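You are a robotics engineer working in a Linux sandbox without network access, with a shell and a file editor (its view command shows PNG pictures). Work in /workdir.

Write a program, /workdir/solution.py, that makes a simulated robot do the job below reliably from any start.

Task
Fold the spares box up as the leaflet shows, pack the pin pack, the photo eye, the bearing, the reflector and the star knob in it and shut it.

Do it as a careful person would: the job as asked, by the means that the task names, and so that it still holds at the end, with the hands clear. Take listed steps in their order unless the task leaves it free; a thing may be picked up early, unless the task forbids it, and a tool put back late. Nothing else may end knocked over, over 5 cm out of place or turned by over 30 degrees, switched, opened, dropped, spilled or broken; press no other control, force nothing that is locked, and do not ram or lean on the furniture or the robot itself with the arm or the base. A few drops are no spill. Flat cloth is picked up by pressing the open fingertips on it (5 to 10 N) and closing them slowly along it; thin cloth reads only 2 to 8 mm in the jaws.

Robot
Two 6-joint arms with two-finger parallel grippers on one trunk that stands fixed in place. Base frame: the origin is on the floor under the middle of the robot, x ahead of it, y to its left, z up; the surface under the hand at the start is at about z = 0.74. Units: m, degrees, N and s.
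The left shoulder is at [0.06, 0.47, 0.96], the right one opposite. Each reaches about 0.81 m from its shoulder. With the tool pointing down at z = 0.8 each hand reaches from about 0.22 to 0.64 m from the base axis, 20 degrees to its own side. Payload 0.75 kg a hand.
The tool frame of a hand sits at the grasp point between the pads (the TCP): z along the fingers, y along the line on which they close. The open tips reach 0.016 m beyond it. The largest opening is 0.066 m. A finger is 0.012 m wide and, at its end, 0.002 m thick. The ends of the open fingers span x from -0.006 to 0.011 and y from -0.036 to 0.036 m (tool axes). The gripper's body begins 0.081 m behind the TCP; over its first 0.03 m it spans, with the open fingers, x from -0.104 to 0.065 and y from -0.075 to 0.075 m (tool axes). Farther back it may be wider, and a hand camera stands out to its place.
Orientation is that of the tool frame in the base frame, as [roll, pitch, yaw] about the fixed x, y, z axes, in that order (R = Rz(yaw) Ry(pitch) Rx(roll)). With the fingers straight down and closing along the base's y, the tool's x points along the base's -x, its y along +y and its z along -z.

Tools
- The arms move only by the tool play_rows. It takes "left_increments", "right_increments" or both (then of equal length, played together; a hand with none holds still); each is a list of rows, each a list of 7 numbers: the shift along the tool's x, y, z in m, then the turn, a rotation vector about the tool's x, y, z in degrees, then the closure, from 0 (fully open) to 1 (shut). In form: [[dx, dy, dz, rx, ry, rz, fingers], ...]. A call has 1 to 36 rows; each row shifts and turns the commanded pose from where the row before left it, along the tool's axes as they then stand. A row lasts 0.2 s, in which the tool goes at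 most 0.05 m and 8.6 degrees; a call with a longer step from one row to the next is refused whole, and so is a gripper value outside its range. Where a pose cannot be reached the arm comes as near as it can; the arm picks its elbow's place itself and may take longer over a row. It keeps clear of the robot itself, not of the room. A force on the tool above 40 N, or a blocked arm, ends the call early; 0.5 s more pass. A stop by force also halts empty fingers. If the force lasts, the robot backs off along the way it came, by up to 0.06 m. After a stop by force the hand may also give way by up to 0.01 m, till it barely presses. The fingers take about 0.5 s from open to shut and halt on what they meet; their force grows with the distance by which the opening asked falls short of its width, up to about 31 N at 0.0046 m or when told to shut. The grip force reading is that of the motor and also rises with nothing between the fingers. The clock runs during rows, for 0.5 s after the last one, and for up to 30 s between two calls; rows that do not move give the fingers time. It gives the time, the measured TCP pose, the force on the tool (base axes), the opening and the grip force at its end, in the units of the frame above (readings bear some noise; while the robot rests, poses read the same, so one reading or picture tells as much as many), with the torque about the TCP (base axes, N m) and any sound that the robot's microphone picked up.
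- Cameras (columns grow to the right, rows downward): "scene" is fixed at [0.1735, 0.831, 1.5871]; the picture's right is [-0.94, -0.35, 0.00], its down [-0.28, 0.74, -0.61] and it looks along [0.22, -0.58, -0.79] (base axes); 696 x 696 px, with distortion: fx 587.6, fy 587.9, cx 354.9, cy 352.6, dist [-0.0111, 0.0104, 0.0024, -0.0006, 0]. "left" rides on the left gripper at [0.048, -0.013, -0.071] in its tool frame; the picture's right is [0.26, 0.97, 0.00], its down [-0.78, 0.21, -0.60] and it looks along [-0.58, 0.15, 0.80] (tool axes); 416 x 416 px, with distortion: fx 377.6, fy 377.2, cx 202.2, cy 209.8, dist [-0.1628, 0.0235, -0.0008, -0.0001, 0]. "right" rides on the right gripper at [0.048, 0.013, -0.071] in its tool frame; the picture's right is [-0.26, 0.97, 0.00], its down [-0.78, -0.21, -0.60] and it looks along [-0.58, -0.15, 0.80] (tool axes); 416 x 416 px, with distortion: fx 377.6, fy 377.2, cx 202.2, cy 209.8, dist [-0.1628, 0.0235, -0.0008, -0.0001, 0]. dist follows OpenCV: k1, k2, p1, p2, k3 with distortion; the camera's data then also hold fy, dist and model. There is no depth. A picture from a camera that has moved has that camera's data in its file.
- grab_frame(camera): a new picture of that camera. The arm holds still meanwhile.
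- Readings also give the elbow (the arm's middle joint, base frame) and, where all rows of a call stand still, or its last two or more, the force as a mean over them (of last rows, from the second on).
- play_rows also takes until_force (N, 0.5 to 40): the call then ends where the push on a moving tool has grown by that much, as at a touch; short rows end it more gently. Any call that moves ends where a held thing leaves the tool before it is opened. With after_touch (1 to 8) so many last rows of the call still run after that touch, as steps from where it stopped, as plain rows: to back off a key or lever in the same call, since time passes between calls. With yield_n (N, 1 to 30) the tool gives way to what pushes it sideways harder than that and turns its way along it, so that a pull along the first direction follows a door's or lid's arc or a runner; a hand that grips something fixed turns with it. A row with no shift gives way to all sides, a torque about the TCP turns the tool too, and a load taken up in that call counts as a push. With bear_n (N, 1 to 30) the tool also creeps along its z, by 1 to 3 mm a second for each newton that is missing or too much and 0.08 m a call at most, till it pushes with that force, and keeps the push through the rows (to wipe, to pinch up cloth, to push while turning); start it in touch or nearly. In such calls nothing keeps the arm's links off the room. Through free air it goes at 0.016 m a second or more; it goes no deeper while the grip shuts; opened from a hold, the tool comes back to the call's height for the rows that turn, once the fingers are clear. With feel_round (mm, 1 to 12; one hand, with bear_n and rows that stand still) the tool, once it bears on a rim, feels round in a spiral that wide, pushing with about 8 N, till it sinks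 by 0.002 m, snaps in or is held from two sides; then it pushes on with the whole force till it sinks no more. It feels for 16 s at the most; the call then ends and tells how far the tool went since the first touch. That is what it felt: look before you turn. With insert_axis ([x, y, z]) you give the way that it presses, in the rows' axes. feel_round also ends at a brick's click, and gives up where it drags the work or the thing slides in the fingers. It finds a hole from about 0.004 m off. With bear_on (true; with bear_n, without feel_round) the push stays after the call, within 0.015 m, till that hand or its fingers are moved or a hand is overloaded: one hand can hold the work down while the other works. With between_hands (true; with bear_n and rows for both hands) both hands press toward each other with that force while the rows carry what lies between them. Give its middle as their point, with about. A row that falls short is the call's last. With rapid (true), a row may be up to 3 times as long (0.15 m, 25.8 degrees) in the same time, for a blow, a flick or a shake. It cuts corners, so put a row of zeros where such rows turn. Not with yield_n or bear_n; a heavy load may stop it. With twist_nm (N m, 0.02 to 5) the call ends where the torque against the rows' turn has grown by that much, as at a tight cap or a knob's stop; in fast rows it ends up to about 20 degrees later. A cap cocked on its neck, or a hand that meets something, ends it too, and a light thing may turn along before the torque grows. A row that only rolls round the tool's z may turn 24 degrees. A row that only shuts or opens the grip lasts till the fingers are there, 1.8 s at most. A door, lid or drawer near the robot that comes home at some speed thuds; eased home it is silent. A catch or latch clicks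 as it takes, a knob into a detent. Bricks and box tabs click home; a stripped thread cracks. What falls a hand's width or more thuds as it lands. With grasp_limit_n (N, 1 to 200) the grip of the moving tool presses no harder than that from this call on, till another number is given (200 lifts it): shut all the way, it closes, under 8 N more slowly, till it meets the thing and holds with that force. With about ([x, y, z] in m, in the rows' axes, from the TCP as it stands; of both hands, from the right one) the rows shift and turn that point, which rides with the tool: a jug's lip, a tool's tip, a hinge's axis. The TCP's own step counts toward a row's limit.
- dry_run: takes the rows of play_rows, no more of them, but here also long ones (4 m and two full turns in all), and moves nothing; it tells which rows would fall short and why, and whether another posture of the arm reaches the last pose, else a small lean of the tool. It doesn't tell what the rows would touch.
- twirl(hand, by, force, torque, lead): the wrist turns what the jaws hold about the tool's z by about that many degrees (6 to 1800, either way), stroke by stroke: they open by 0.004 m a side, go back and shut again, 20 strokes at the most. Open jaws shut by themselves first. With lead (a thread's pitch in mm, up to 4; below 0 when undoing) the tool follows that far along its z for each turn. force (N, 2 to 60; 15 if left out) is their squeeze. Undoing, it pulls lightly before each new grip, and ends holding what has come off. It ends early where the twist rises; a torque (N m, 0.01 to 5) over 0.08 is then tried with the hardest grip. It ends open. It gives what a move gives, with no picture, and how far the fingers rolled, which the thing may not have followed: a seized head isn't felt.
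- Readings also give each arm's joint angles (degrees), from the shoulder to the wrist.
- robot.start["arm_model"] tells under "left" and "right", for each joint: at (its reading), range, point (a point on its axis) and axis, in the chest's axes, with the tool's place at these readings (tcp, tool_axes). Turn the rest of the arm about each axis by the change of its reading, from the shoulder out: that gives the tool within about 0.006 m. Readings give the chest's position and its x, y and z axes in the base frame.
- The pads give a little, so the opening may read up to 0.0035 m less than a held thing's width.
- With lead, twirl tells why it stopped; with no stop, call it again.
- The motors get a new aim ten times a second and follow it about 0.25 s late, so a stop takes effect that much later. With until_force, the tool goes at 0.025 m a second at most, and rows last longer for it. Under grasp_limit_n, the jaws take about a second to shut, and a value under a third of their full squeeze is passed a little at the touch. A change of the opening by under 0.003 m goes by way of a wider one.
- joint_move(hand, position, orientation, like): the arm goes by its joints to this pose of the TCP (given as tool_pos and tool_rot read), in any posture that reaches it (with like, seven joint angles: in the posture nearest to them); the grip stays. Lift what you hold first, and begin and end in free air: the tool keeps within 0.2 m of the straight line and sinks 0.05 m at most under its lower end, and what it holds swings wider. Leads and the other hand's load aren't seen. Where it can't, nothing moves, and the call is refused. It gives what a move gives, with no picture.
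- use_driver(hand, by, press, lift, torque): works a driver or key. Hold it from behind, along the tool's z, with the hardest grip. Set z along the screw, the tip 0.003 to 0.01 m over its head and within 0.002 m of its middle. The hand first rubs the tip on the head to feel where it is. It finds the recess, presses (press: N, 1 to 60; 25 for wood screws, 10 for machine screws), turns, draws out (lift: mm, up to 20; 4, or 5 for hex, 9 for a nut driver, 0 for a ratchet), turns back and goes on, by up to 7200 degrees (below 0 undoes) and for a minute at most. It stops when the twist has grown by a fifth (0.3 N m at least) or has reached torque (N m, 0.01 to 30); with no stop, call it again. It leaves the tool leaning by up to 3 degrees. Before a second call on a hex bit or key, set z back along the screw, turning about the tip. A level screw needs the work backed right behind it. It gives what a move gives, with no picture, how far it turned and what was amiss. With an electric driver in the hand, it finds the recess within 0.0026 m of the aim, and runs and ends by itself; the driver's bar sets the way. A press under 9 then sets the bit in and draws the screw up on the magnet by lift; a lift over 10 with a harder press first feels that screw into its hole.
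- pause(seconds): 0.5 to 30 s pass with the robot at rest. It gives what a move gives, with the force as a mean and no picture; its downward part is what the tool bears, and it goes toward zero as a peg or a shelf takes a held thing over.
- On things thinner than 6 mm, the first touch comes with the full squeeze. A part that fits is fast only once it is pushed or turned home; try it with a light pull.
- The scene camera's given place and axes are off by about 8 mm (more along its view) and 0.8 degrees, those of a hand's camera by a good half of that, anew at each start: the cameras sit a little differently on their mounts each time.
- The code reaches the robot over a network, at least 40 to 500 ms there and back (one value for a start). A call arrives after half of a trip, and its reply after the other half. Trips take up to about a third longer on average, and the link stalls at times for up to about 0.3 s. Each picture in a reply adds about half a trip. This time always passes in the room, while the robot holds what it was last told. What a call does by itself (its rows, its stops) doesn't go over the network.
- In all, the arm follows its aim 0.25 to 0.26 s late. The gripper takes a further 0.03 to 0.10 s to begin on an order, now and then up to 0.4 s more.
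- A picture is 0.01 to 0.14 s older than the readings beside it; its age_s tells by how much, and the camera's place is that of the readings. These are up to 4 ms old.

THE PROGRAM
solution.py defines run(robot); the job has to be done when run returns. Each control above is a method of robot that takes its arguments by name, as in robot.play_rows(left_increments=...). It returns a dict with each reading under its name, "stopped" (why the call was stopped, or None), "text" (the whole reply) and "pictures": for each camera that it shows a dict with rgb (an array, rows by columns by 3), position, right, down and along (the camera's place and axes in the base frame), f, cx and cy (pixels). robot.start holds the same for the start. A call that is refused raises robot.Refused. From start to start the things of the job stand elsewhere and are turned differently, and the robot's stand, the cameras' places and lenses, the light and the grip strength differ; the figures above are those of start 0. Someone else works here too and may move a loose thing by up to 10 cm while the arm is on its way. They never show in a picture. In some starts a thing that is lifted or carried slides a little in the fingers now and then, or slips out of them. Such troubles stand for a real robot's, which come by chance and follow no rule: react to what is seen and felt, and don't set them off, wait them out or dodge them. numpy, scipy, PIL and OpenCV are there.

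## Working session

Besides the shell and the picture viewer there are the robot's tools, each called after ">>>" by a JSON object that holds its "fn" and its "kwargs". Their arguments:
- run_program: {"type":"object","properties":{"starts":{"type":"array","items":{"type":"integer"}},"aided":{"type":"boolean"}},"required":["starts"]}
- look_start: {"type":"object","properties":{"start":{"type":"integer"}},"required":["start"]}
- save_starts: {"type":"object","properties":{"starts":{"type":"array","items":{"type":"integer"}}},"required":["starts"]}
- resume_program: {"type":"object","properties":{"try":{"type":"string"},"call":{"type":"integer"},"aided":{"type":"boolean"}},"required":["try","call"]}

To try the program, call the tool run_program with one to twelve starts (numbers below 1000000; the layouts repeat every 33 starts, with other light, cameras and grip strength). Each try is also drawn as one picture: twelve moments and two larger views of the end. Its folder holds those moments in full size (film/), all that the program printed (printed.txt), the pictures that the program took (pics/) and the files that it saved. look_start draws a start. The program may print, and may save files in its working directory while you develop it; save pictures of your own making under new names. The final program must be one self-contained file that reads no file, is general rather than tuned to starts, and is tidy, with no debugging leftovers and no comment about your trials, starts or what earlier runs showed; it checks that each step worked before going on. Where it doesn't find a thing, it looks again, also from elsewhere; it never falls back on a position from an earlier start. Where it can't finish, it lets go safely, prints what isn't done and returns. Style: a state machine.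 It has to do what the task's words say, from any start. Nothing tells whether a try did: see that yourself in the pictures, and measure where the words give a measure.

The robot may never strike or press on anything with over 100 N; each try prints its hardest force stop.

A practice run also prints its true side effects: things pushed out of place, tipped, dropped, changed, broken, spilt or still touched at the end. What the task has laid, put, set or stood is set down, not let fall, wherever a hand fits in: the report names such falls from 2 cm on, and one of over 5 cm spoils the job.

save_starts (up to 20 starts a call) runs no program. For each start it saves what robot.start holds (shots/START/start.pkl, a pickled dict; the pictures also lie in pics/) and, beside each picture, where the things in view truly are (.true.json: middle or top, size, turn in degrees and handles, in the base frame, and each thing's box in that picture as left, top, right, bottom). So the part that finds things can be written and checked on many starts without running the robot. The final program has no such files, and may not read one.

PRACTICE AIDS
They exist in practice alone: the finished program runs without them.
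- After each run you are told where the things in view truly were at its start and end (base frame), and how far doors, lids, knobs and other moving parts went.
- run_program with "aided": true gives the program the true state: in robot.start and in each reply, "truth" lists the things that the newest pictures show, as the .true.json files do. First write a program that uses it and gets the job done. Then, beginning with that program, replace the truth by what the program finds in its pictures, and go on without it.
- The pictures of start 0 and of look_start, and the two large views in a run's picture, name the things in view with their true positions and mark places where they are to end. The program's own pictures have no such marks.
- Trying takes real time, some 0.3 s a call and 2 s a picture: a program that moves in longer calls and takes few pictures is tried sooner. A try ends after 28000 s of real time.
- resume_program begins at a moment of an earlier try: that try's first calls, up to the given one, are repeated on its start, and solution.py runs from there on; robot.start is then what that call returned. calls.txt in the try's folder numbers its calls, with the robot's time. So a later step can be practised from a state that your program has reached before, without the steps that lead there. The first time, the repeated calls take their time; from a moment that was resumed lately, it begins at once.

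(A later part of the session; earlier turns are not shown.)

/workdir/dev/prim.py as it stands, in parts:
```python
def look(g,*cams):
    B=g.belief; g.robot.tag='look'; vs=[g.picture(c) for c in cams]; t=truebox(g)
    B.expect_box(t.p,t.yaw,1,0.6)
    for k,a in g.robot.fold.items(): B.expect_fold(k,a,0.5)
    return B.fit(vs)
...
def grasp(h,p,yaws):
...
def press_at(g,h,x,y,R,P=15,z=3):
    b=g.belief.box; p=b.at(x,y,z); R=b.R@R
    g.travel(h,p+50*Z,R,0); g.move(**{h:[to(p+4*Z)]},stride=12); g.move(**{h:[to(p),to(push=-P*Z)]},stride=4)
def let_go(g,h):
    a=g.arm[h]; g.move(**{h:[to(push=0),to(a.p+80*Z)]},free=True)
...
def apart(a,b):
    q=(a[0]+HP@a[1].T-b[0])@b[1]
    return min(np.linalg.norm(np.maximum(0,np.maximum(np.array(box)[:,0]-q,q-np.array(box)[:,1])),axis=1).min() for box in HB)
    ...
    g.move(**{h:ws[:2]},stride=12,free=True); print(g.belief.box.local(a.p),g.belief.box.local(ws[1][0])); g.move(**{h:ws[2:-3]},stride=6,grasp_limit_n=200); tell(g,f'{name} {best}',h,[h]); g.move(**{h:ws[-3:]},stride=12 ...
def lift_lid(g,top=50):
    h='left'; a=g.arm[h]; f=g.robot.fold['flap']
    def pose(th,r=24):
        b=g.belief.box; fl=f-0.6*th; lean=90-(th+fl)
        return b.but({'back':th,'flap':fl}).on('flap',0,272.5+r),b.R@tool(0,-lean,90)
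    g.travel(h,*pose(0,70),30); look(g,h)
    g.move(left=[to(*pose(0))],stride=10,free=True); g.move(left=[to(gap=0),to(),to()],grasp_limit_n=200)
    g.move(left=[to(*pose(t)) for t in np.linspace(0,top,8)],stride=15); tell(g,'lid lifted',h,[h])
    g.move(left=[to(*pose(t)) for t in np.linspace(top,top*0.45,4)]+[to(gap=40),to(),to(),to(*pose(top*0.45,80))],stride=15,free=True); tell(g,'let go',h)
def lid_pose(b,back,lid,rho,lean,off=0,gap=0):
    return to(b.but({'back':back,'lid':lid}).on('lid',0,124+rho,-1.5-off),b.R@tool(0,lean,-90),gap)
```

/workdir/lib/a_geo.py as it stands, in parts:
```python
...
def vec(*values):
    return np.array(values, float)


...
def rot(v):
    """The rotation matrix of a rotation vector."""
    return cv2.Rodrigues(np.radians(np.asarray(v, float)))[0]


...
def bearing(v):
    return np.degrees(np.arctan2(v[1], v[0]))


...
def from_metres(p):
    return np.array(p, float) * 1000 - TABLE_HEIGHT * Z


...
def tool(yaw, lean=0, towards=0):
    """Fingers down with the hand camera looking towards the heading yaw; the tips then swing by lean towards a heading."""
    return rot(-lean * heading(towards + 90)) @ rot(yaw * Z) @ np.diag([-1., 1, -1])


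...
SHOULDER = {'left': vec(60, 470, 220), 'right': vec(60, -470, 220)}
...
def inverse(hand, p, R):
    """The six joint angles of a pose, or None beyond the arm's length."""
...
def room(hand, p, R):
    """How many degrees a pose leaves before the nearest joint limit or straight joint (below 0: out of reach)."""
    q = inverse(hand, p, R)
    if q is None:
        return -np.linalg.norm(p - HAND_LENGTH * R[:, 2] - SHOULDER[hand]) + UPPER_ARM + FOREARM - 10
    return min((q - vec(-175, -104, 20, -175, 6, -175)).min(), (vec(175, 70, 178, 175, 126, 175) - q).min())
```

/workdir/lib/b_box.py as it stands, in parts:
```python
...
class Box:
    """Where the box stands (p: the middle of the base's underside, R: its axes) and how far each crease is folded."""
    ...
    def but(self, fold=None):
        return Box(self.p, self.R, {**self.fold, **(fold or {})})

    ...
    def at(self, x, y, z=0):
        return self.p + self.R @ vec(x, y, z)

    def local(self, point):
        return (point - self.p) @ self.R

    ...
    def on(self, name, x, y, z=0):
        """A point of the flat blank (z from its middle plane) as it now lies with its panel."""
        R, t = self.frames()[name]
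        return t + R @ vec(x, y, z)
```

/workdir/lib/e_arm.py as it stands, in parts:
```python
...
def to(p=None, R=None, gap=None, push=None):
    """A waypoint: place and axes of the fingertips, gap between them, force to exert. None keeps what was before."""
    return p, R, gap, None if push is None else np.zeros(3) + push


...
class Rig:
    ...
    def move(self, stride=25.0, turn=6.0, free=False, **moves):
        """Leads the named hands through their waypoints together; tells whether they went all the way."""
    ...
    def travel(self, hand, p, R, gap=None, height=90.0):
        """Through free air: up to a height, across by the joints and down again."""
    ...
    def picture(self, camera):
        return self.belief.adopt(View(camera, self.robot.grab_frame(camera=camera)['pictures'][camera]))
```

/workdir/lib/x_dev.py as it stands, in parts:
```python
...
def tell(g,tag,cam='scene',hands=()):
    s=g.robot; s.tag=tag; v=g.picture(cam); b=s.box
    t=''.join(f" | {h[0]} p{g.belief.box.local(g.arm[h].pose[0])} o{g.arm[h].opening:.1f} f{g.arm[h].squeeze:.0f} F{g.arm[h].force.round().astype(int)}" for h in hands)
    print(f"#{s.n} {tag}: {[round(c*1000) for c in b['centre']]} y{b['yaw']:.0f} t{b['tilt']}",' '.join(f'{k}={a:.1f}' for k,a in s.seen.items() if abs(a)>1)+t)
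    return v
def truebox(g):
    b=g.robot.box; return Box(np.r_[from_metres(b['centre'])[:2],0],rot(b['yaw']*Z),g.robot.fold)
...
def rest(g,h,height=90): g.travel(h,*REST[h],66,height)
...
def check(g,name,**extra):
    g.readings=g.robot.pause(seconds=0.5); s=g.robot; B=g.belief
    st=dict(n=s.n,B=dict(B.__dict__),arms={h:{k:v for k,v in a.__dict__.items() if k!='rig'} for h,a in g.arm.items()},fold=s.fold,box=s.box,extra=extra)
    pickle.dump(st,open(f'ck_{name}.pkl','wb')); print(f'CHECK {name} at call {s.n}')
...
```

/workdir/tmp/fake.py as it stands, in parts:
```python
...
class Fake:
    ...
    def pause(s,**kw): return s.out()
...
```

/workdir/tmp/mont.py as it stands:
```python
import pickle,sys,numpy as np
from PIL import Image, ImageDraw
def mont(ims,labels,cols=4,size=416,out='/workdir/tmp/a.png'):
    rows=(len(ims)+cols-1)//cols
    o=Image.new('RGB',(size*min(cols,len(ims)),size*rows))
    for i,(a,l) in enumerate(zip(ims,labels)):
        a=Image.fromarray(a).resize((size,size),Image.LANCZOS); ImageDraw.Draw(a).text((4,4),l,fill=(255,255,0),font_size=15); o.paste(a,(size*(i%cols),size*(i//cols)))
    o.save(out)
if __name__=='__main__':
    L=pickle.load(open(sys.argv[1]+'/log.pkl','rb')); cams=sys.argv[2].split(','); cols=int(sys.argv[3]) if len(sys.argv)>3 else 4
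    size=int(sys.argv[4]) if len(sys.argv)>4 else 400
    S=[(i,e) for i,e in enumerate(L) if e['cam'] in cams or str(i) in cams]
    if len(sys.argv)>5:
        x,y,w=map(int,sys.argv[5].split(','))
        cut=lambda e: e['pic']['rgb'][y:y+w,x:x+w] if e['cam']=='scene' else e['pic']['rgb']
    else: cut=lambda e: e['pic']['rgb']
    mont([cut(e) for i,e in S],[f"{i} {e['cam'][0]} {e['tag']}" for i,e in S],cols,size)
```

>>> {"fn": "resume_program", "kwargs": {"try": "052_start31", "call": 594, "aided": true}}

```text
start 31: the program ran to its end; ended at 893 s after 69 calls; force stops 1, the hardest at 54 N; side effects: none; picture: runs/053_start31/film.png
truly, at the start (base frame, m): spares box middle [0.409, 0.27, 0.741], turned -12.0 degrees; pin pack middle [0.464, -0.107, 0.751], turned 67.0 degrees; spares box inside top [0.41, 0.272, 0.743], turned -12.0 degrees; photo eye middle [0.319, -0.023, 0.75], turned 149.0 degrees; bearing middle [0.56, -0.153, 0.748], turned -94.0 degrees; reflector middle [0.452, 0.03, 0.748], turned 21.0 degrees; star knob middle [0.312, 0.052, 0.752], turned 5.0 degrees; spares box left side middle [0.303, 0.294, 0.741], turned to 0.0 degrees (shut 90.0, open 0.0); spares box left front ear middle [0.281, 0.192, 0.741], turned to -0.0 degrees (shut 90.0, open 0.0); spares box front wall middle [0.387, 0.171, 0.741], turned to -0.0 degrees (shut 90.0, open 0.0); spares box wall top middle [0.382, 0.145, 0.741], turned to -0.0 degrees (shut 90.0, open 0.0); spares box inner wall middle [0.376, 0.12, 0.741], turned to 0.0 degrees (shut 90.0, open 0.0); spares box left back ear middle [0.325, 0.392, 0.741], turned to 0.0 degrees (shut 90.0, open 0.0); spares box back wall middle [0.431, 0.369, 0.741], turned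 to -0.0 degrees (shut 90.0, open 0.0); spares box right side middle [0.516, 0.246, 0.741], turned to 0.0 degrees (shut 90.0, open 0.0); spares box right front ear middle [0.493, 0.145, 0.741], turned to -0.0 degrees (shut 90.0, open 0.0)
truly, at the end (base frame, m): spares box middle [0.341, -0.294, 0.76], turned -6.0 degrees; pin pack middle [0.449, -0.289, 0.751], turned 90.0 degrees; spares box inside top [0.341, -0.292, 0.761], turned -6.0 degrees; bearing middle [0.56, -0.153, 0.748], turned -94.0 degrees; reflector middle [0.542, -0.292, 0.748], turned 91.0 degrees; spares box lid middle [0.361, -0.104, 0.769], turned to 25.1 degrees (shut 90.0, open 0.0); spares box right lid wing middle [0.44, -0.116, 0.786], turned to 100.1 degrees (shut 90.0, open 0.0); spares box lid flap middle [0.368, -0.046, 0.812], turned to 100.4 degrees (shut 90.0, open 0.0); spares box right back ear middle [0.411, -0.219, 0.766], turned to 82.6 degrees (shut 90.0, open 0.0); spares box back wall middle [0.352, -0.195, 0.743], turned to 8.7 degrees (shut 90.0, open 0.0); spares box left lid wing middle [0.282, -0.099, 0.786], turned to 98.7 degrees (shut 90.0, open 0.0); spares box left back ear middle [0.288, -0.205, 0.766], turned to 80.6 degrees (shut 90.0, open 0.0); spares box right side middle [0.428, -0.299, 0.782], turned to 88.7 degrees (shut 90.0, open 0.0); spares box left side middle [0.255, -0.28, 0.782], turned to 88.7 degrees (shut 90.0, open 0.0); spares box wall top middle [0.334, -0.359, 0.82], turned to 80.3 degrees (shut 90.0, open 0.0); spares box inner wall middle [0.334, -0.36, 0.798], turned to 98.6 degrees (shut 90.0, open 0.0)
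truly, parts that move: spares box left side turns from 90 (shut) to 0 (open) degrees: 0 at the start, 0 to 90 on the way, 88.7 at the end; spares box left front ear turns from 90 (shut) to 0 (open) degrees: -0 at the start, -0 to 90.9 on the way, 89.8 at the end; spares box front wall turns from 90 (shut) to 0 (open) degrees: -0 at the start, -0 to 90.6 on the way, 89.5 at the end; spares box wall top turns from 90 (shut) to 0 (open) degrees: -0 at the start, -0 to 97.5 on the way, 80.3 at the end; spares box inner wall turns from 90 (shut) to 0 (open) degrees: 0 at the start, 0 to 108.7 on the way, 98.6 at the end; spares box left back ear turns from 90 (shut) to 0 (open) degrees: 0 at the start, -13.4 to 145.8 on the way, 80.6 at the end; spares box back wall turns from 90 (shut) to 0 (open) degrees: -0 at the start, -0.9 to 9 on the way, 8.7 at the end; spares box right side turns from 90 (shut) to 0 (open) degrees: 0 at the start, 0 to 90 on the way, 88.7 at the end
call 636
#638 20: [360, 22, 765] y1 t17 top=80.3 inner=98.6 front=89.5 flap=83.4 lid=82.7 front ear+=89.6 front ear-=89.8 wing+=100.1 wing-=98.7 | l p[  4.1  38.7 171.2] o0.0 f0 F[-6  7  2]
#640 right off: [346, -196, 741] y-8 t0 flap=83.5 back ear+=83.1 back=9.0 back ear-=81.0 side+=88.7 top=80.3 side-=88.7 lid=35.9 wing+=100.1 | l p[  2.8  36.6 170.6] o0.0 f0 F[-5  6  1]
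#642 lid 50: [346, -197, 742] y-8 t0 flap=105.8 lid=36.0 back ear+=83.0 wing-=98.7 back ear-=80.9 back=8.9 side+=88.7 wing+=100.1 top=80.3 | l p[  4.3 -12.9 128.8] o0.0 f0 F[-7  9  0]
#643 : [346, -197, 742] y-8 t0 flap=105.8 lid=36.0 back ear+=83.0 wing-=98.7 back ear-=80.9 back=8.9 side+=88.7 wing+=100.1 top=80.3
#645 lid 70: [345, -253, 754] y-7 t9 flap=108.2 lid=26.0 back ear+=82.8 wing-=98.7 back=8.6 back ear-=80.7 wing+=100.1 side+=88.7 side-=88.7 | l p[  3.9 -34.8  91. ] o0.0 f0 F[-7 12  1]
#646 : [345, -253, 754] y-7 t9 flap=108.2 lid=26.0 back ear+=82.8 wing-=98.7 back=8.6 back ear-=80.7 wing+=100.1 side+=88.7 side-=88.7
#648 lid 82: [341, -278, 757] y-7 t10 flap=108.1 lid=18.5 wing-=98.7 back ear+=82.7 back=8.6 back ear-=80.7 wing+=100.1 side+=88.7 side-=88.7 | l p[  5.8 -42.3  66.5] o0.0 f0 F[-8 13  2]
#649 : [341, -278, 757] y-7 t10 flap=108.1 lid=18.5 wing-=98.7 back ear+=82.7 back=8.6 back ear-=80.7 wing+=100.1 side+=88.7 side-=88.7
#651 lid 90: [340, -293, 760] y-7 t12 flap=102.6 lid=20.4 wing+=100.1 wing-=98.7 back=8.6 back ear+=82.6 back ear-=80.6 side+=88.7 side-=88.7 | l p[  5.5 -43.8  48.1] o0.0 f0 F[-1  3  2]
#652 : [340, -293, 760] y-7 t12 flap=101.9 lid=20.5 wing+=100.1 wing-=98.7 back=8.6 back ear+=82.6 back ear-=80.6 side+=88.7 side-=88.7
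#654 lid 94: [341, -294, 760] y-6 t12 flap=100.5 lid=24.8 wing+=100.1 wing-=98.7 back=8.7 back ear+=82.6 back ear-=80.6 side+=88.7 side-=88.7 | l p[  4.6 -44.6  40.4] o0.0 f0 F[ 1 -1  3]
#655 : [341, -294, 760] y-6 t12 flap=100.5 lid=24.8 wing+=100.1 wing-=98.7 back ear+=82.6 back=8.7 back ear-=80.6 side+=88.7 side-=88.7
#657 pressed: [341, -294, 760] y-6 t12 flap=100.4 lid=25.1 wing+=100.1 wing-=98.7 back ear+=82.6 back=8.7 back ear-=80.6 side+=88.7 side-=88.7 | l p[ -2.1 -33.7  18.6] o0.0 f0 F[ 1 -3  2]
CHECK pressed at call 658
#660 released: [341, -294, 760] y-6 t12 flap=100.4 lid=25.1 wing+=100.1 back ear+=82.6 back=8.7 wing-=98.7 back ear-=80.6 side+=88.7 side-=88.7
#663 end: [341, -294, 760] y-6 t12 lid=25.1 wing+=100.1 flap=100.4 back ear+=82.6 back=8.7 wing-=98.7 back ear-=80.6 side+=88.7 side-=88.7 top=80.3 inner=98.6
```

```bash
cd /workdir && head -19 runs/053_start31/printed.txt | cut -c1-260; python tmp/mont.py runs/053_start31 1,2,4,5,8,9,10,11,12,13,14,15 4 380
```

```text
#599 held: [365, 15, 742] y0 t1 top=80.0 front=89.4 inner=99.0 front ear+=89.6 front ear-=89.6 side+=88.7 side-=88.7 back ear+=-8.5 | r p[  0.9 -76.3  47.2] o0.0 f21 F[ 2  2 17]
CHECK held at call 600
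#607 back ear+ half pitch 0: [366, 14, 743] y-1 t1 back ear+=76.0 top=80.0 front=89.6 inner=98.9 front ear+=89.9 front ear-=89.8 side+=88.6 wing+=100.2 | l p[54.5 82.5 22.2] o2.0 f28 F[-7  8  2]
#609 back ear+ full: [364, 14, 741] y1 t0 back ear+=151.2 top=80.0 front=89.4 inner=98.9 side+=88.4 front ear+=90.0 front ear-=89.6 side-=88.7 | l p[68.2 41.8 19.3] o4.4 f28 F[-19  17   4]
#611 released: [365, 14, 742] y1 t0 top=80.0 front=89.5 inner=98.9 back ear+=83.0 front ear+=89.9 front ear-=89.6 side+=88.6 side-=88.7
#617 back ear- half pitch 5: [363, 14, 742] y1 t1 back ear-=72.6 top=80.1 front=89.4 inner=98.9 front ear+=89.8 front ear-=89.8 side-=88.6 back ear+=82.9 | l p[-55.4  84.8  22.2] o2.0 f28 F[-3  5  2]
#619 back ear- full: [363, 15, 741] y-2 t0 back ear-=145.8 top=80.1 front=89.5 inner=98.9 side-=88.3 front ear+=89.8 front ear-=90.1 side+=88.6 | l p[-65.7  51.2  20. ] o4.8 f28 F[ 11 -12  -5]
#621 released: [363, 16, 742] y-2 t0 top=80.1 front=89.5 inner=98.9 back ear-=80.9 front ear+=89.8 front ear-=89.6 side-=88.7 side+=88.6
CHECK ears at call 622
#628 lid lifted: [363, 16, 746] y-2 t3 top=80.1 flap=67.6 front=90.6 inner=98.9 front ear+=90.9 front ear-=90.9 lid=21.7 wing-=98.7 wing+=100.1 | l p[  1.5 194.4 170.6] o2.0 f28 F[-5  9 -1]
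#630 let go: [363, 16, 743] y-1 t1 top=80.2 front=89.4 inner=98.7 front ear+=89.6 front ear-=89.6 flap=83.4 side+=88.7 side-=88.7 lid=4.3
  MSG#632 stopped in row 4 (left hand): the force on the tool passed its limit at 54 N (the readings are from after the stop); the commanded pose is now the measured one
#633 under: [363, 16, 741] y-1 t0 top=80.3 front=89.5 inner=98.7 flap=83.4 front ear+=89.6 front ear-=89.7 lid=4.2 side+=88.7 side-=88.7 | l p[  2.3 305.3   1.8] o0.0 f0 F[-3  0  3]
#635 up: [361, 21, 761] y1 t15 top=80.3 inner=98.6 front=89.5 flap=83.4 lid=66.8 front ear+=89.6 front ear-=89.8 wing+=100.1 wing-=98.7 | l p[  3.1  76.8 182.4] o0.0 f0 F[-5  7  0]
CHECK up at call 636
#638 20: [360, 22, 765] y1 t17 top=80.3 inner=98.6 front=89.5 flap=83.4 lid=82.7 front ear+=89.6 front ear-=89.8 wing+=100.1 wing-=98.7 | l p[  4.1  38.7 171.2] o0.0 f0 F[-6  7  2]
#640 right off: [346, -196, 741] y-8 t0 flap=83.5 back ear+=83.1 back=9.0 back ear-=81.0 side+=88.7 top=80.3 side-=88.7 lid=35.9 wing+=100.1 | l p[  2.8  36.6 170.6] o0.0 f0 F[-5  6  1]
#642 lid 50: [346, -197, 742] y-8 t0 flap=105.8 lid=36.0 back ear+=83.0 wing-=98.7 back ear-=80.9 back=8.9 side+=88.7 wing+=100.1 top=80.3 | l p[  4.3 -12.9 128.8] o0.0 f0 F[-7  9  0]
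#643 : [346, -197, 742] y-8 t0 flap=105.8 lid=36.0 back ear+=83.0 wing-=98.7 back ear-=80.9 back=8.9 side+=88.7 wing+=100.1 top=80.3
```

View /workdir/tmp/a.png

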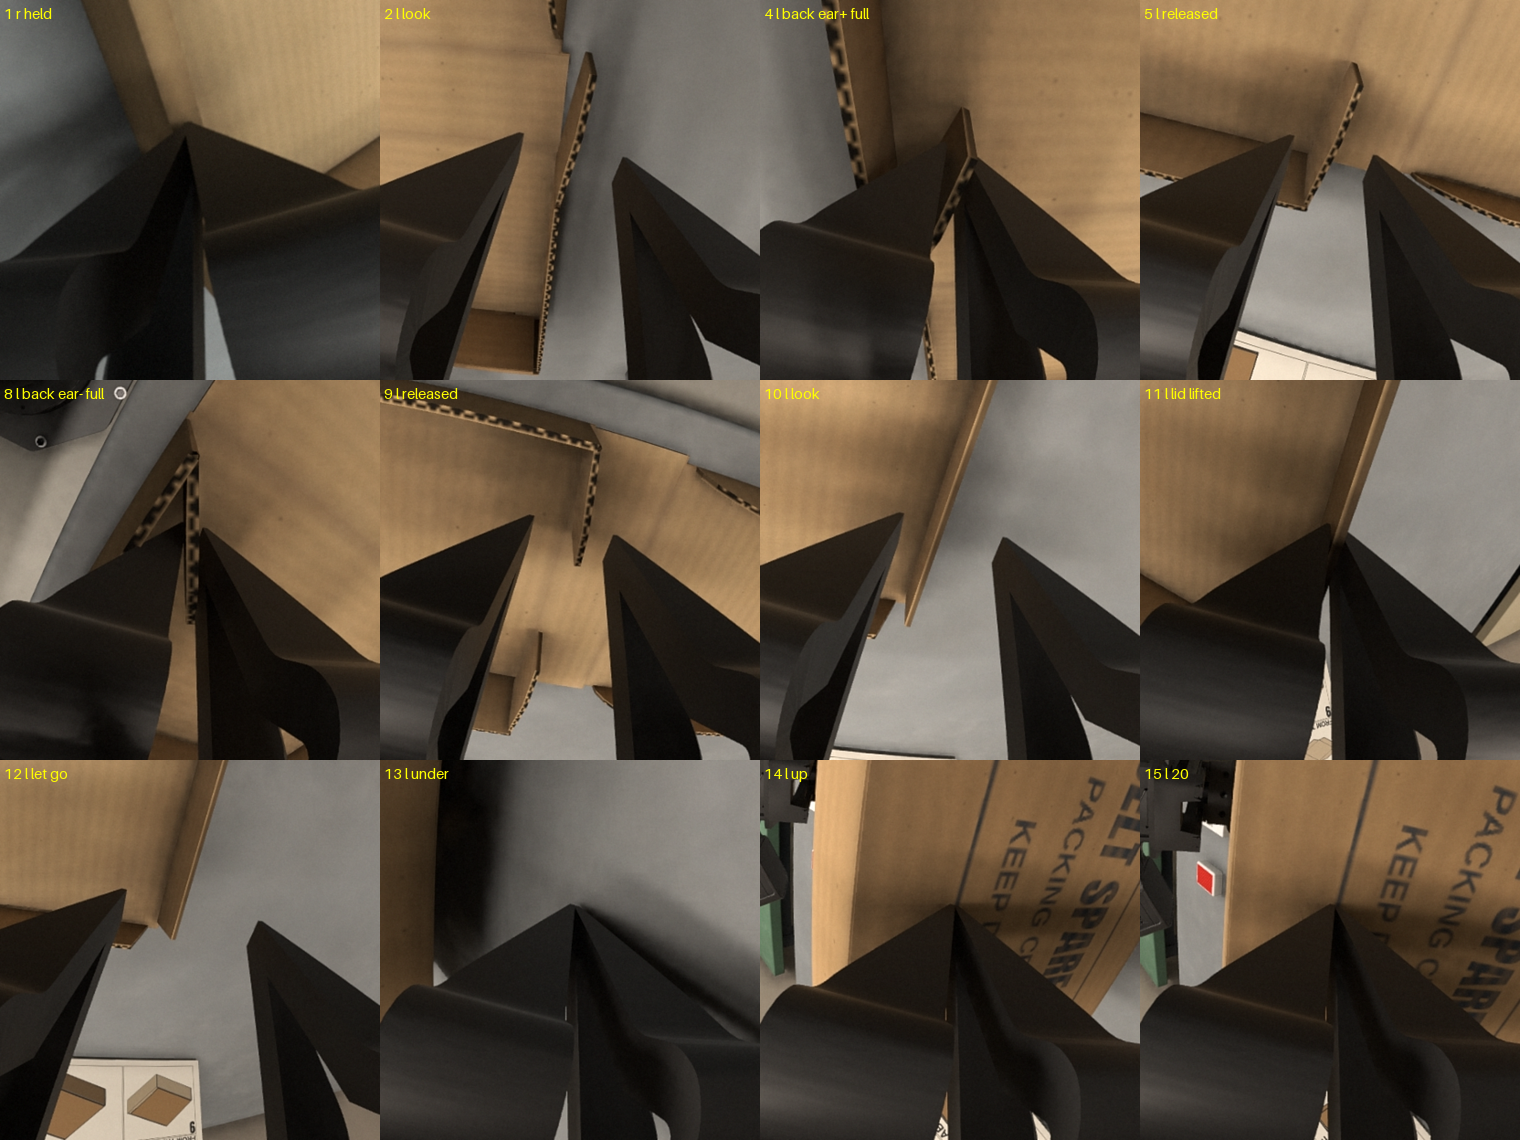

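```bash
cd /workdir && cat >> dev/prim.py <<'E'
def ear_path(b,end,s,R,first,last,rho=38,up=14):
    mark='+' if s>0 else '-'; name=f"{'back' if end>0 else 'front'} ear{mark}"
    def w(e,off=0): return to(b.but({name:e}).on(name,s*(86.5+40),end*(76+rho),-10-off)+up*R[:,2],R,0)
    return [to(w(first,8)[0]+35*Z,R,0),w(first,8)]+[w(e) for e in np.linspace(first,last,14)]+[w(e) for e in np.linspace(last,85,5)]+[to(w(85)[0]+35*Z,R)]
def push_ear(g,h,end,s,R,last=163):
    name=f"{'back' if end>0 else 'front'} ear{'+' if s>0 else '-'}"; first=g.robot.fold[name]; o=g.arm['right']
    g.travel(h,*ear_path(g.belief.box,end,s,R,first,last)[0][:3]); look(g,h); ws=ear_path(g.belief.box,end,s,R,first,last)
    print('apart',min(apart(w[:2],(o.p,o.R)) for w in ws))
    g.move(**{h:ws[:2]},stride=10,free=True); g.move(**{h:ws[2:16]},stride=8); tell(g,name,h,[h]); g.move(**{h:ws[16:]},stride=15,free=True); tell(g,'released',h)
E
cat > tmp/t3.py <<'E'
exec(open('/workdir/tmp/ld.py').read()); exec(open('/workdir/dev/prim.py').read())
b=Box(vec(364,15,0),np.eye(3),{'side+':89,'side-':89})
for hy,hl in ((-15,25),(-15,30),(0,30)):
  hold=(b.at(0,hy,3),tool(0,hl,90))
  for yaw in (0,-45,-90):
    for lean in (15,25):
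        R=tool(yaw,lean,-90)
        print(hy,hl,yaw,lean,[(round(min(room('left',*w[:2]) for w in ws)),round(min(apart(w[:2],hold) for w in ws))) for ws in [ear_path(b,1,s,R,-10,163) for s in (1,-1)]])
E
python tmp/t3.py
```

```text
-15 25 0 15 [(24, 4), (20, 4)]
-15 25 0 25 [(27, 17), (12, 17)]
-15 25 -45 15 [(24, 0), (20, 0)]
-15 25 -45 25 [(27, 13), (12, 2)]
-15 25 -90 15 [(24, 0), (20, 0)]
-15 25 -90 25 [(27, 7), (12, 7)]
-15 30 0 15 [(24, 10), (20, 10)]
-15 30 0 25 [(27, 25), (12, 25)]
-15 30 -45 15 [(24, 7), (20, 0)]
-15 30 -45 25 [(27, 23), (12, 12)]
-15 30 -90 15 [(24, 0), (20, 0)]
-15 30 -90 25 [(27, 13), (12, 13)]
0 30 0 15 [(24, 4), (20, 4)]
0 30 0 25 [(27, 15), (12, 15)]
0 30 -45 15 [(24, 0), (20, 0)]
0 30 -45 25 [(27, 11), (12, 3)]
0 30 -90 15 [(24, 0), (20, 0)]
0 30 -90 25 [(27, 7), (12, 7)]
```

```bash
cd /workdir && python - <<'E'
s=open('dev/prim.py').read()
s=s.replace("def lift_lid(g,top=50):","def lift_lid(g,top=30):").replace("fl=f-0.6*th;","fl=f-0.4*th;")
s+='''def raise_back(g):
    h='left'; a=g.arm[h]; b=g.belief.box; th=g.robot.fold['back']; R=b.R@tool(0,45,-90)
    g.travel(h,b.at(0,300,50),R,0); g.move(left=[to(b.at(0,290,8)),to(b.at(0,252,8))],stride=12,free=True); tell(g,'under',h,[h])
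    ws=[lid_pose(b,t,0,130,45,np.interp(t,[20,75],[18,0])) for t in np.linspace(15,94,11)]
    g.move(left=ws[:5],stride=15); tell(g,'half',h,[h]); g.move(left=ws[5:],stride=15); tell(g,'up',h,[h])
    g.move(left=ws[:2:-1]+[to(ws[3][0]+60*Y)],stride=25,free=True); tell(g,'back',h)
PLACES={'pin pack':(-50,2,0),'photo eye':(3,-26,90),'star knob':(54,-26,90),'reflector':(0,30,90),'bearing':(52,30,90)}
WIDE={'pin pack':28,'photo eye':30,'star knob':38,'reflector':36,'bearing':40}
def pack(g,h,name):
    t=g.robot.parts[name]; p=from_metres(t['centre']); p[2]=4; a=g.arm[h]; b=g.belief.box; x,y,d=PLACES[name]
    yaws=[t['yaw'],t['yaw']+180] if name not in('bearing','star knob') else [bearing(p-SHOULDER[h])]
    _,yaw,R=grasp(h,p,yaws); g.travel(h,p+50*Z,R,66); g.move(**{h:[to(p)]},stride=12); f0=g.robot.pause(seconds=1)[h+'_contact_force'][2]; g.move(**{h:[to(gap=0),to(),to()]},grasp_limit_n=15)
    dest=b.at(x,y,7); R2=max([rot((b.yaw+d+k-yaw)*Z)@R for k in (90,-90)],key=lambda R:min(room(h,dest,R),15)-abs(inverse(h,dest,R)[5])/50)
    w=a.opening; g.travel(h,dest+55*Z,R2,None,70); g.move(**{h:[to(dest+8*Z)]},stride=10,free=True); g.move(**{h:[to(dest)]},stride=3); g.move(**{h:[to(gap=w+10),to(),to(),to(dest+70*Z)]},stride=15,free=True)
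    g.picture(h); t=g.robot.parts[name]; print(name,f'{w:.0f}',truebox(g).local(from_metres(t['centre'])),t['yaw'])
'''
open('dev/prim.py','w').write(s)
E
cat > dev/e28.py <<'E'
def main(g):
    look(g,'scene'); press_at(g,'right',0,-8,tool(0,30,90),18); check(g,'held')
    for s in (1,-1): push_ear(g,'left',1,s,tool(0,25,-90))
    check(g,'ears'); lift_lid(g); raise_back(g); rest(g,'left'); let_go(g,'right'); look(g,'right'); check(g,'raised')
    g.travel('right',vec(400,-250,130),tool(0),66); g.picture('right'); g.picture('scene')
    for n in PLACES: pack(g,'right',n)
    rest(g,'right'); tell(g,'packed'); check(g,'packed')
E
./mk e28.py 052_start31/ck_front && python - <<'E'
import pickle,json
st=pickle.load(open('/workdir/runs/052_start31/ck_front.pkl','rb')); print(st['fold'])
E
python tmp/fake.py 31 | tail -12
```

```text
{'front': 89.4, 'top': 80.0, 'inner': 99.0, 'back': 0.1, 'lid': -0.1, 'flap': 99.8, 'side+': 88.7, 'front ear+': 89.6, 'back ear+': -8.5, 'wing+': 100.2, 'side-': 88.7, 'front ear-': 89.6, 'back ear-': -13.4, 'wing-': 98.9}
#612 back ear-: [365, 15, 741] y0 t0  | l p[-67.1  29.1  33.7] o0.0 f0 F[-1  1  0]
#614 released: [365, 15, 741] y0 t0 
CHECK ears at call 615
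#621 lid lifted: [365, 15, 741] y0 t0  | l p[  0.9 229.1 122.5] o0.0 f0 F[-1  1  0]
#623 let go: [365, 15, 741] y0 t0 
#626 under: [365, 15, 741] y0 t0  | l p[  4.6 247.4  10.4] o0.0 f0 F[-1  1  0]
#628 half: [365, 15, 741] y0 t0  | l p[  0.  205.6 128.9] o0.0 f0 F[-1  1  0]
#630 up: [365, 15, 741] y0 t0  | l p[ -2.7  66.2 178.8] o0.0 f0 F[-1  1  0]
#632 back: [365, 15, 741] y0 t0 
CHECK raised at call 636
pin pack 0 [  99. -122.   11.] 67.0
photo eye 0 [-46. -38.  10.] 149.0Traceback (most recent call last):
  File "/workdir/tmp/fake.py", line 39, in <module>
    print('== start',n); G['run'](f); print('rows',f.rows)
                         ~~~~~~~~^^^
  File "solution.py", line 814, in run
    try: main(g)
         ~~~~^^^
  File "solution.py", line 1006, in main
    for n in PLACES: pack(g,'right',n)
                     ~~~~^^^^^^^^^^^^^
  File "solution.py", line 998, in pack
    dest=b.at(x,y,7); R2=max([rot((b.yaw+d+k-yaw)*Z)@R for k in (90,-90)],key=lambda R:min(room(h,dest,R),15)-abs(inverse(h,dest,R)[5])/50)
                         ~~~^^^^^^^^^^^^^^^^^^^^^^^^^^^^^^^^^^^^^^^^^^^^^^^^^^^^^^^^^^^^^^^^^^^^^^^^^^^^^^^^^^^^^^^^^^^^^^^^^^^^^^^^^^^^^^^
  File "solution.py", line 998, in <lambda>
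    dest=b.at(x,y,7); R2=max([rot((b.yaw+d+k-yaw)*Z)@R for k in (90,-90)],key=lambda R:min(room(h,dest,R),15)-abs(inverse(h,dest,R)[5])/50)
                                                                                                                  ~~~~~~~~~~~~~~~~~^^^
TypeError: 'NoneType' object is not subscriptable
```

```bash
cd /workdir && sed -i 's|key=lambda R:min(room(h,dest,R),15)-abs(inverse(h,dest,R)\[5\])/50)|key=lambda R:min(room(h,dest,R),15)-(abs(inverse(h,dest,R)[5])/50 if room(h,dest,R)>0 else 0))|' dev/prim.py && ./mk e28.py 052_start31/ck_front && python tmp/fake.py 31 | tail -4
```

```text
pin pack 0 [  99. -122.   11.] 67.0
photo eye 0 [-46. -38.  10.] 149.0
star knob 0 [-53.  37.  12.] 5.0
reflector 0 [87. 15.  8.] 21.0Traceback (most recent call last):
  File "/workdir/tmp/fake.py", line 39, in <module>
    print('== start',n); G['run'](f); print('rows',f.rows)
                         ~~~~~~~~^^^
  File "solution.py", line 814, in run
    try: main(g)
         ~~~~^^^
  File "solution.py", line 1006, in main
    for n in PLACES: pack(g,'right',n)
                     ~~~~^^^^^^^^^^^^^
  File "solution.py", line 999, in pack
    w=a.opening; g.travel(h,dest+55*Z,R2,None,70); g.move(**{h:[to(dest+8*Z)]},stride=10,free=True); g.move(**{h:[to(dest)]},stride=3); g.move(**{h:[to(gap=w+10),to(),to(),to(dest+70*Z)]},stride=15,free=True)
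                 ~~~~~~~~^^^^^^^^^^^^^^^^^^^^^^^^
  File "solution.py", line 678, in travel
    if not self.move(**{hand: across[:1] + [to(*across[0][:2], gap, 0)] + across[1:] + [to(p, R)]}, stride=40, turn=8, free=True):
           ~~~~~~~~~^^^^^^^^^^^^^^^^^^^^^^^^^^^^^^^^^^^^^^^^^^^^^^^^^^^^^^^^^^^^^^^^^^^^^^^^^^^^^^^^^^^^^^^^^^^^^^^^^^^^^^^^^^^^^
  File "solution.py", line 655, in move
    self.arm[hand].solve(*step[:2])
    ~~~~~~~~~~~~~~~~~~~~^^^^^^^^^^^
  File "solution.py", line 598, in solve
    raise Trouble(f'the {self.hand} hand cannot reach {p.round()}')
Trouble: the right hand cannot reach [417.  45.  62.]
```

>>> {"fn": "resume_program", "kwargs": {"try": "052_start31", "call": 594, "aided": true}}

```text
start 31: the program crashed; ended at 932 s after 78 calls; force stops 0; side effects: sp reflector is still touched; picture: runs/054_start31/film.png
truly, at the start (base frame, m): spares box middle [0.409, 0.27, 0.741], turned -12.0 degrees; pin pack middle [0.464, -0.107, 0.751], turned 67.0 degrees; spares box inside top [0.41, 0.272, 0.743], turned -12.0 degrees; photo eye middle [0.319, -0.023, 0.75], turned 149.0 degrees; bearing middle [0.56, -0.153, 0.748], turned -94.0 degrees; reflector middle [0.452, 0.03, 0.748], turned 21.0 degrees; star knob middle [0.312, 0.052, 0.752], turned 5.0 degrees; spares box left side middle [0.303, 0.294, 0.741], turned to 0.0 degrees (shut 90.0, open 0.0); spares box left front ear middle [0.281, 0.192, 0.741], turned to -0.0 degrees (shut 90.0, open 0.0); spares box front wall middle [0.387, 0.171, 0.741], turned to -0.0 degrees (shut 90.0, open 0.0); spares box wall top middle [0.382, 0.145, 0.741], turned to -0.0 degrees (shut 90.0, open 0.0); spares box inner wall middle [0.376, 0.12, 0.741],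 turned to 0.0 degrees (shut 90.0, open 0.0); spares box left back ear middle [0.325, 0.392, 0.741], turned to 0.0 degrees (shut 90.0, open 0.0); spares box back wall middle [0.431, 0.369, 0.741], turned to -0.0 degrees (shut 90.0, open 0.0); spares box right side middle [0.516, 0.246, 0.741], turned to 0.0 degrees (shut 90.0, open 0.0); spares box right front ear middle [0.493, 0.145, 0.741], turned to -0.0 degrees (shut 90.0, open 0.0)
truly, at the end (base frame, m): spares box middle [0.363, 0.012, 0.741], turned 0.0 degrees; pin pack middle [0.315, 0.016, 0.754], turned 90.0 degrees; spares box inside top [0.363, 0.014, 0.743], turned 0.0 degrees; photo eye middle [0.37, -0.012, 0.753], turned 0.0 degrees; bearing middle [0.56, -0.153, 0.748], turned -94.0 degrees; reflector middle [0.369, 0.046, 0.768], turned 0.0 degrees; star knob middle [0.422, -0.009, 0.755], turned -180.0 degrees; spares box right back ear middle [0.425, 0.091, 0.764], turned to 82.2 degrees (shut 90.0, open 0.0); spares box back wall middle [0.364, 0.114, 0.743], turned to 3.4 degrees (shut 90.0, open 0.0); spares box left back ear middle [0.302, 0.089, 0.765], turned to 87.3 degrees (shut 90.0, open 0.0); spares box right side middle [0.45, 0.012, 0.764], turned to 88.7 degrees (shut 90.0, open 0.0); spares box left side middle [0.276, 0.013, 0.764], turned to 88.6 degrees (shut 90.0, open 0.0); spares box inner wall middle [0.363, -0.06, 0.766], turned to 99.0 degrees (shut 90.0, open 0.0); spares box wall top middle [0.363, -0.064, 0.787], turned to 80.0 degrees (shut 90.0, open 0.0); spares box right front ear middle [0.421, -0.064, 0.765], turned to 89.6 degrees (shut 90.0, open 0.0); spares box left front ear middle [0.304, -0.063, 0.765], turned to 89.6 degrees (shut 90.0, open 0.0)
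truly, parts that move: spares box left side turns from 90 (shut) to 0 (open) degrees: 0 at the start, 0 to 88.7 on the way, 88.6 at the end; spares box left front ear turns from 90 (shut) to 0 (open) degrees: -0 at the start, -0 to 89.6 on the way, 89.6 at the end; spares box front wall turns from 90 (shut) to 0 (open) degrees: -0 at the start, -0 to 89.4 on the way, 89.4 at the end; spares box wall top turns from 90 (shut) to 0 (open) degrees: -0 at the start, -0 to 80 on the way, 80 at the end; spares box inner wall turns from 90 (shut) to 0 (open) degrees: 0 at the start, 0 to 99 on the way, 99 at the end; spares box left back ear turns from 90 (shut) to 0 (open) degrees: 0 at the start, -13.4 to 168 on the way, 87.3 at the end; spares box back wall turns from 90 (shut) to 0 (open) degrees: -0 at the start, -0 to 3.4 on the way, 3.4 at the end; spares box right side turns from 90 (shut) to 0 (open) degrees: 0 at the start, 0 to 88.7 on the way, 88.7 at the end
| l p[-65.6  35.8  28.5] o0.0 f22 F[-4  7  3]
#614 released: [364, 14, 741] y0 t0 inner=99.0 back ear-=87.3 top=80.0 front ear+=89.6 front ear-=89.6 side+=88.7 side-=88.7 back ear+=82.3
CHECK ears at call 615
#621 lid lifted: [364, 14, 741] y0 t0 flap=84.6 inner=99.0 top=80.0 front ear+=89.6 front ear-=89.6 side+=88.7 lid=10.8 side-=88.7 wing-=98.8 | l p[  0.1 234.6 118. ] o2.0 f28 F[-4  5 -1]
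#623 let go: [364, 14, 741] y0 t0 inner=99.0 top=80.0 front ear+=89.6 front ear-=89.6 side+=88.7 side-=88.7 back ear+=82.2 back ear-=87.3 back=1.7
#626 under: [364, 13, 741] y0 t0 flap=157.9 inner=99.0 top=80.0 lid=-2.2 front ear+=89.6 front ear-=89.6 side+=88.7 side-=88.7 wing+=100.2 | l p[  5.  262.5   5.4] o0.0 f22 F[-7 11  7]
#628 half: [364, 13, 741] y0 t0 inner=99.0 top=80.0 front ear+=89.6 front ear-=89.6 side+=88.7 side-=88.7 back ear+=82.2 back ear-=87.3 back=3.3 | l p[ -8.3 198.1 123. ] o0.0 f22 F[ 0  2 -6]
#630 up: [364, 13, 741] y0 t0 inner=99.0 top=80.0 front ear+=89.6 front ear-=89.6 side+=88.7 side-=88.7 back ear+=82.2 back ear-=87.3 back=3.3 | l p[-10.1  58.1 179.6] o0.0 f22 F[-7  6  1]
#632 back: [364, 13, 741] y0 t0 inner=99.0 top=80.0 front ear+=89.6 front ear-=89.6 side+=88.7 flap=100.2 side-=88.7 back ear+=82.2 back ear-=87.3
CHECK raised at call 636
pin pack 27 [-48.   4.  14.] 90.0
photo eye 29 [  7. -25.  13.] 0.0
star knob 38 [ 59. -21.  15.] -180.0
Traceback (most recent call last):
  File "solution.py", line 814, in run
    try: main(g)
         ~~~~^^^
  File "solution.py", line 1006, in main
    for n in PLACES: pack(g,'right',n)
                     ~~~~^^^^^^^^^^^^^
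  File "solution.py", line 999, in pack
    w=a.opening; g.travel(h,dest+55*Z,R2,None,70); g.move(**{h:[to(dest+8*Z)]},stride=10,free=True); g.move(**{h:[to(dest)]},stride=3); g.move(**{h:[to(gap=w+10),to(),to(),to(dest+70*Z)]},stride=15,free=True)
                                                                                                     ~~~~~~^^^^^^^^^^^^^^^^^^^^^^^^^^^
  File "solution.py", line 655, in move
    self.arm[hand].solve(*step[:2])
    ~~~~~~~~~~~~~~~~~~~~^^^^^^^^^^^
  File "solution.py", line 598, in solve
    raise Trouble(f'the {self.hand} hand cannot reach {p.round()}')
<run_path>.Trouble: the right hand cannot reach [369.  45.  16.]
```

```bash
cd /workdir; ls; ls lib dev tmp | head -100; wc -l lib/*.py dev/prim.py; cat runs/054_start31/printed.txt | head -80
```

```text
__pycache__
dev
lib
mk
pics
runs
shots
solution.py
start0
tmp
dev:
base.py
e1.py
e10.py
e11.py
e12.py
e13.py
e14.py
e15.py
e16.py
e17.py
e18.py
e19.py
e2.py
e20.py
e21.py
e22.py
e23.py
e24.py
e25.py
e26.py
e27.py
e28.py
e3.py
e4.py
e5.py
e6.py
e7.py
e8.py
e9.py
kin.py
prim.py

lib:
a_geo.py
b_box.py
c_see.py
d_est.py
e_arm.py
f_fold.py
x_dev.py

tmp:
a.png
fake.py
geo.py
h1.pkl
h1.py
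h2.py
h3.py
h4.py
h5.py
h6.py
id.py
id2.py
id3.py
id4.py
lay.py
ld.py
mont.py
rect.py
sheet0.png
sheet18.png
sheet27.png
sheet9.png
survey.py
t2.py
t3.py
t4.py
templ.npy
templ.py
  117 lib/a_geo.py
   84 lib/b_box.py
  157 lib/c_see.py
  163 lib/d_est.py
  169 lib/e_arm.py
   55 lib/f_fold.py
   74 lib/x_dev.py
  181 dev/prim.py
 1000 total
CHECK held at call 599
apart 20.241337634900358
#605 back ear+: [365, 15, 741] y0 t0 back ear+=159.9 side+=88.7 inner=99.0 top=80.0 front ear+=89.6 front ear-=89.6 side-=88.7 back ear-=-13.4 | l p[67.3 36.  31.1] o0.0 f22 F[-8  8  3]
#607 released: [364, 15, 741] y0 t0 inner=99.0 back ear+=82.3 top=80.0 front ear+=89.6 front ear-=89.6 side+=88.7 side-=88.7 wing+=100.2
apart 21.37476642430961
#612 back ear-: [364, 15, 741] y0 t0 back ear-=168.0 side-=88.7 inner=99.0 front=89.4 top=80.0 front ear+=89.6 front ear-=89.6 side+=88.7 | l p[-65.6  35.8  28.5] o0.0 f22 F[-4  7  3]
#614 released: [364, 14, 741] y0 t0 inner=99.0 back ear-=87.3 top=80.0 front ear+=89.6 front ear-=89.6 side+=88.7 side-=88.7 back ear+=82.3
CHECK ears at call 615
#621 lid lifted: [364, 14, 741] y0 t0 flap=84.6 inner=99.0 top=80.0 front ear+=89.6 front ear-=89.6 side+=88.7 lid=10.8 side-=88.7 wing-=98.8 | l p[  0.1 234.6 118. ] o2.0 f28 F[-4  5 -1]
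#623 let go: [364, 14, 741] y0 t0 inner=99.0 top=80.0 front ear+=89.6 front ear-=89.6 side+=88.7 side-=88.7 back ear+=82.2 back ear-=87.3 back=1.7
#626 under: [364, 13, 741] y0 t0 flap=157.9 inner=99.0 top=80.0 lid=-2.2 front ear+=89.6 front ear-=89.6 side+=88.7 side-=88.7 wing+=100.2 | l p[  5.  262.5   5.4] o0.0 f22 F[-7 11  7]
#628 half: [364, 13, 741] y0 t0 inner=99.0 top=80.0 front ear+=89.6 front ear-=89.6 side+=88.7 side-=88.7 back ear+=82.2 back ear-=87.3 back=3.3 | l p[ -8.3 198.1 123. ] o0.0 f22 F[ 0  2 -6]
#630 up: [364, 13, 741] y0 t0 inner=99.0 top=80.0 front ear+=89.6 front ear-=89.6 side+=88.7 side-=88.7 back ear+=82.2 back ear-=87.3 back=3.3 | l p[-10.1  58.1 179.6] o0.0 f22 F[-7  6  1]
#632 back: [364, 13, 741] y0 t0 inner=99.0 top=80.0 front ear+=89.6 front ear-=89.6 side+=88.7 flap=100.2 side-=88.7 back ear+=82.2 back ear-=87.3
CHECK raised at call 636
pin pack 27 [-48.   4.  14.] 90.0
photo eye 29 [  7. -25.  13.] 0.0
star knob 38 [ 59. -21.  15.] -180.0
Traceback (most recent call last):
  File "solution.py", line 814, in run
    try: main(g)
         ~~~~^^^
  File "solution.py", line 1006, in main
    for n in PLACES: pack(g,'right',n)
                     ~~~~^^^^^^^^^^^^^
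  File "solution.py", line 999, in pack
    w=a.opening; g.travel(h,dest+55*Z,R2,None,70); g.move(**{h:[to(dest+8*Z)]},stride=10,free=True); g.move(**{h:[to(dest)]},stride=3); g.move(**{h:[to(gap=w+10),to(),to(),to(dest+70*Z)]},stride=15,free=True)
                                                                                                     ~~~~~~^^^^^^^^^^^^^^^^^^^^^^^^^^^
  File "solution.py", line 655, in move
    self.arm[hand].solve(*step[:2])
    ~~~~~~~~~~~~~~~~~~~~^^^^^^^^^^^
  File "solution.py", line 598, in solve
    raise Trouble(f'the {self.hand} hand cannot reach {p.round()}')
<run_path>.Trouble: the right hand cannot reach [369.  45.  16.]
```

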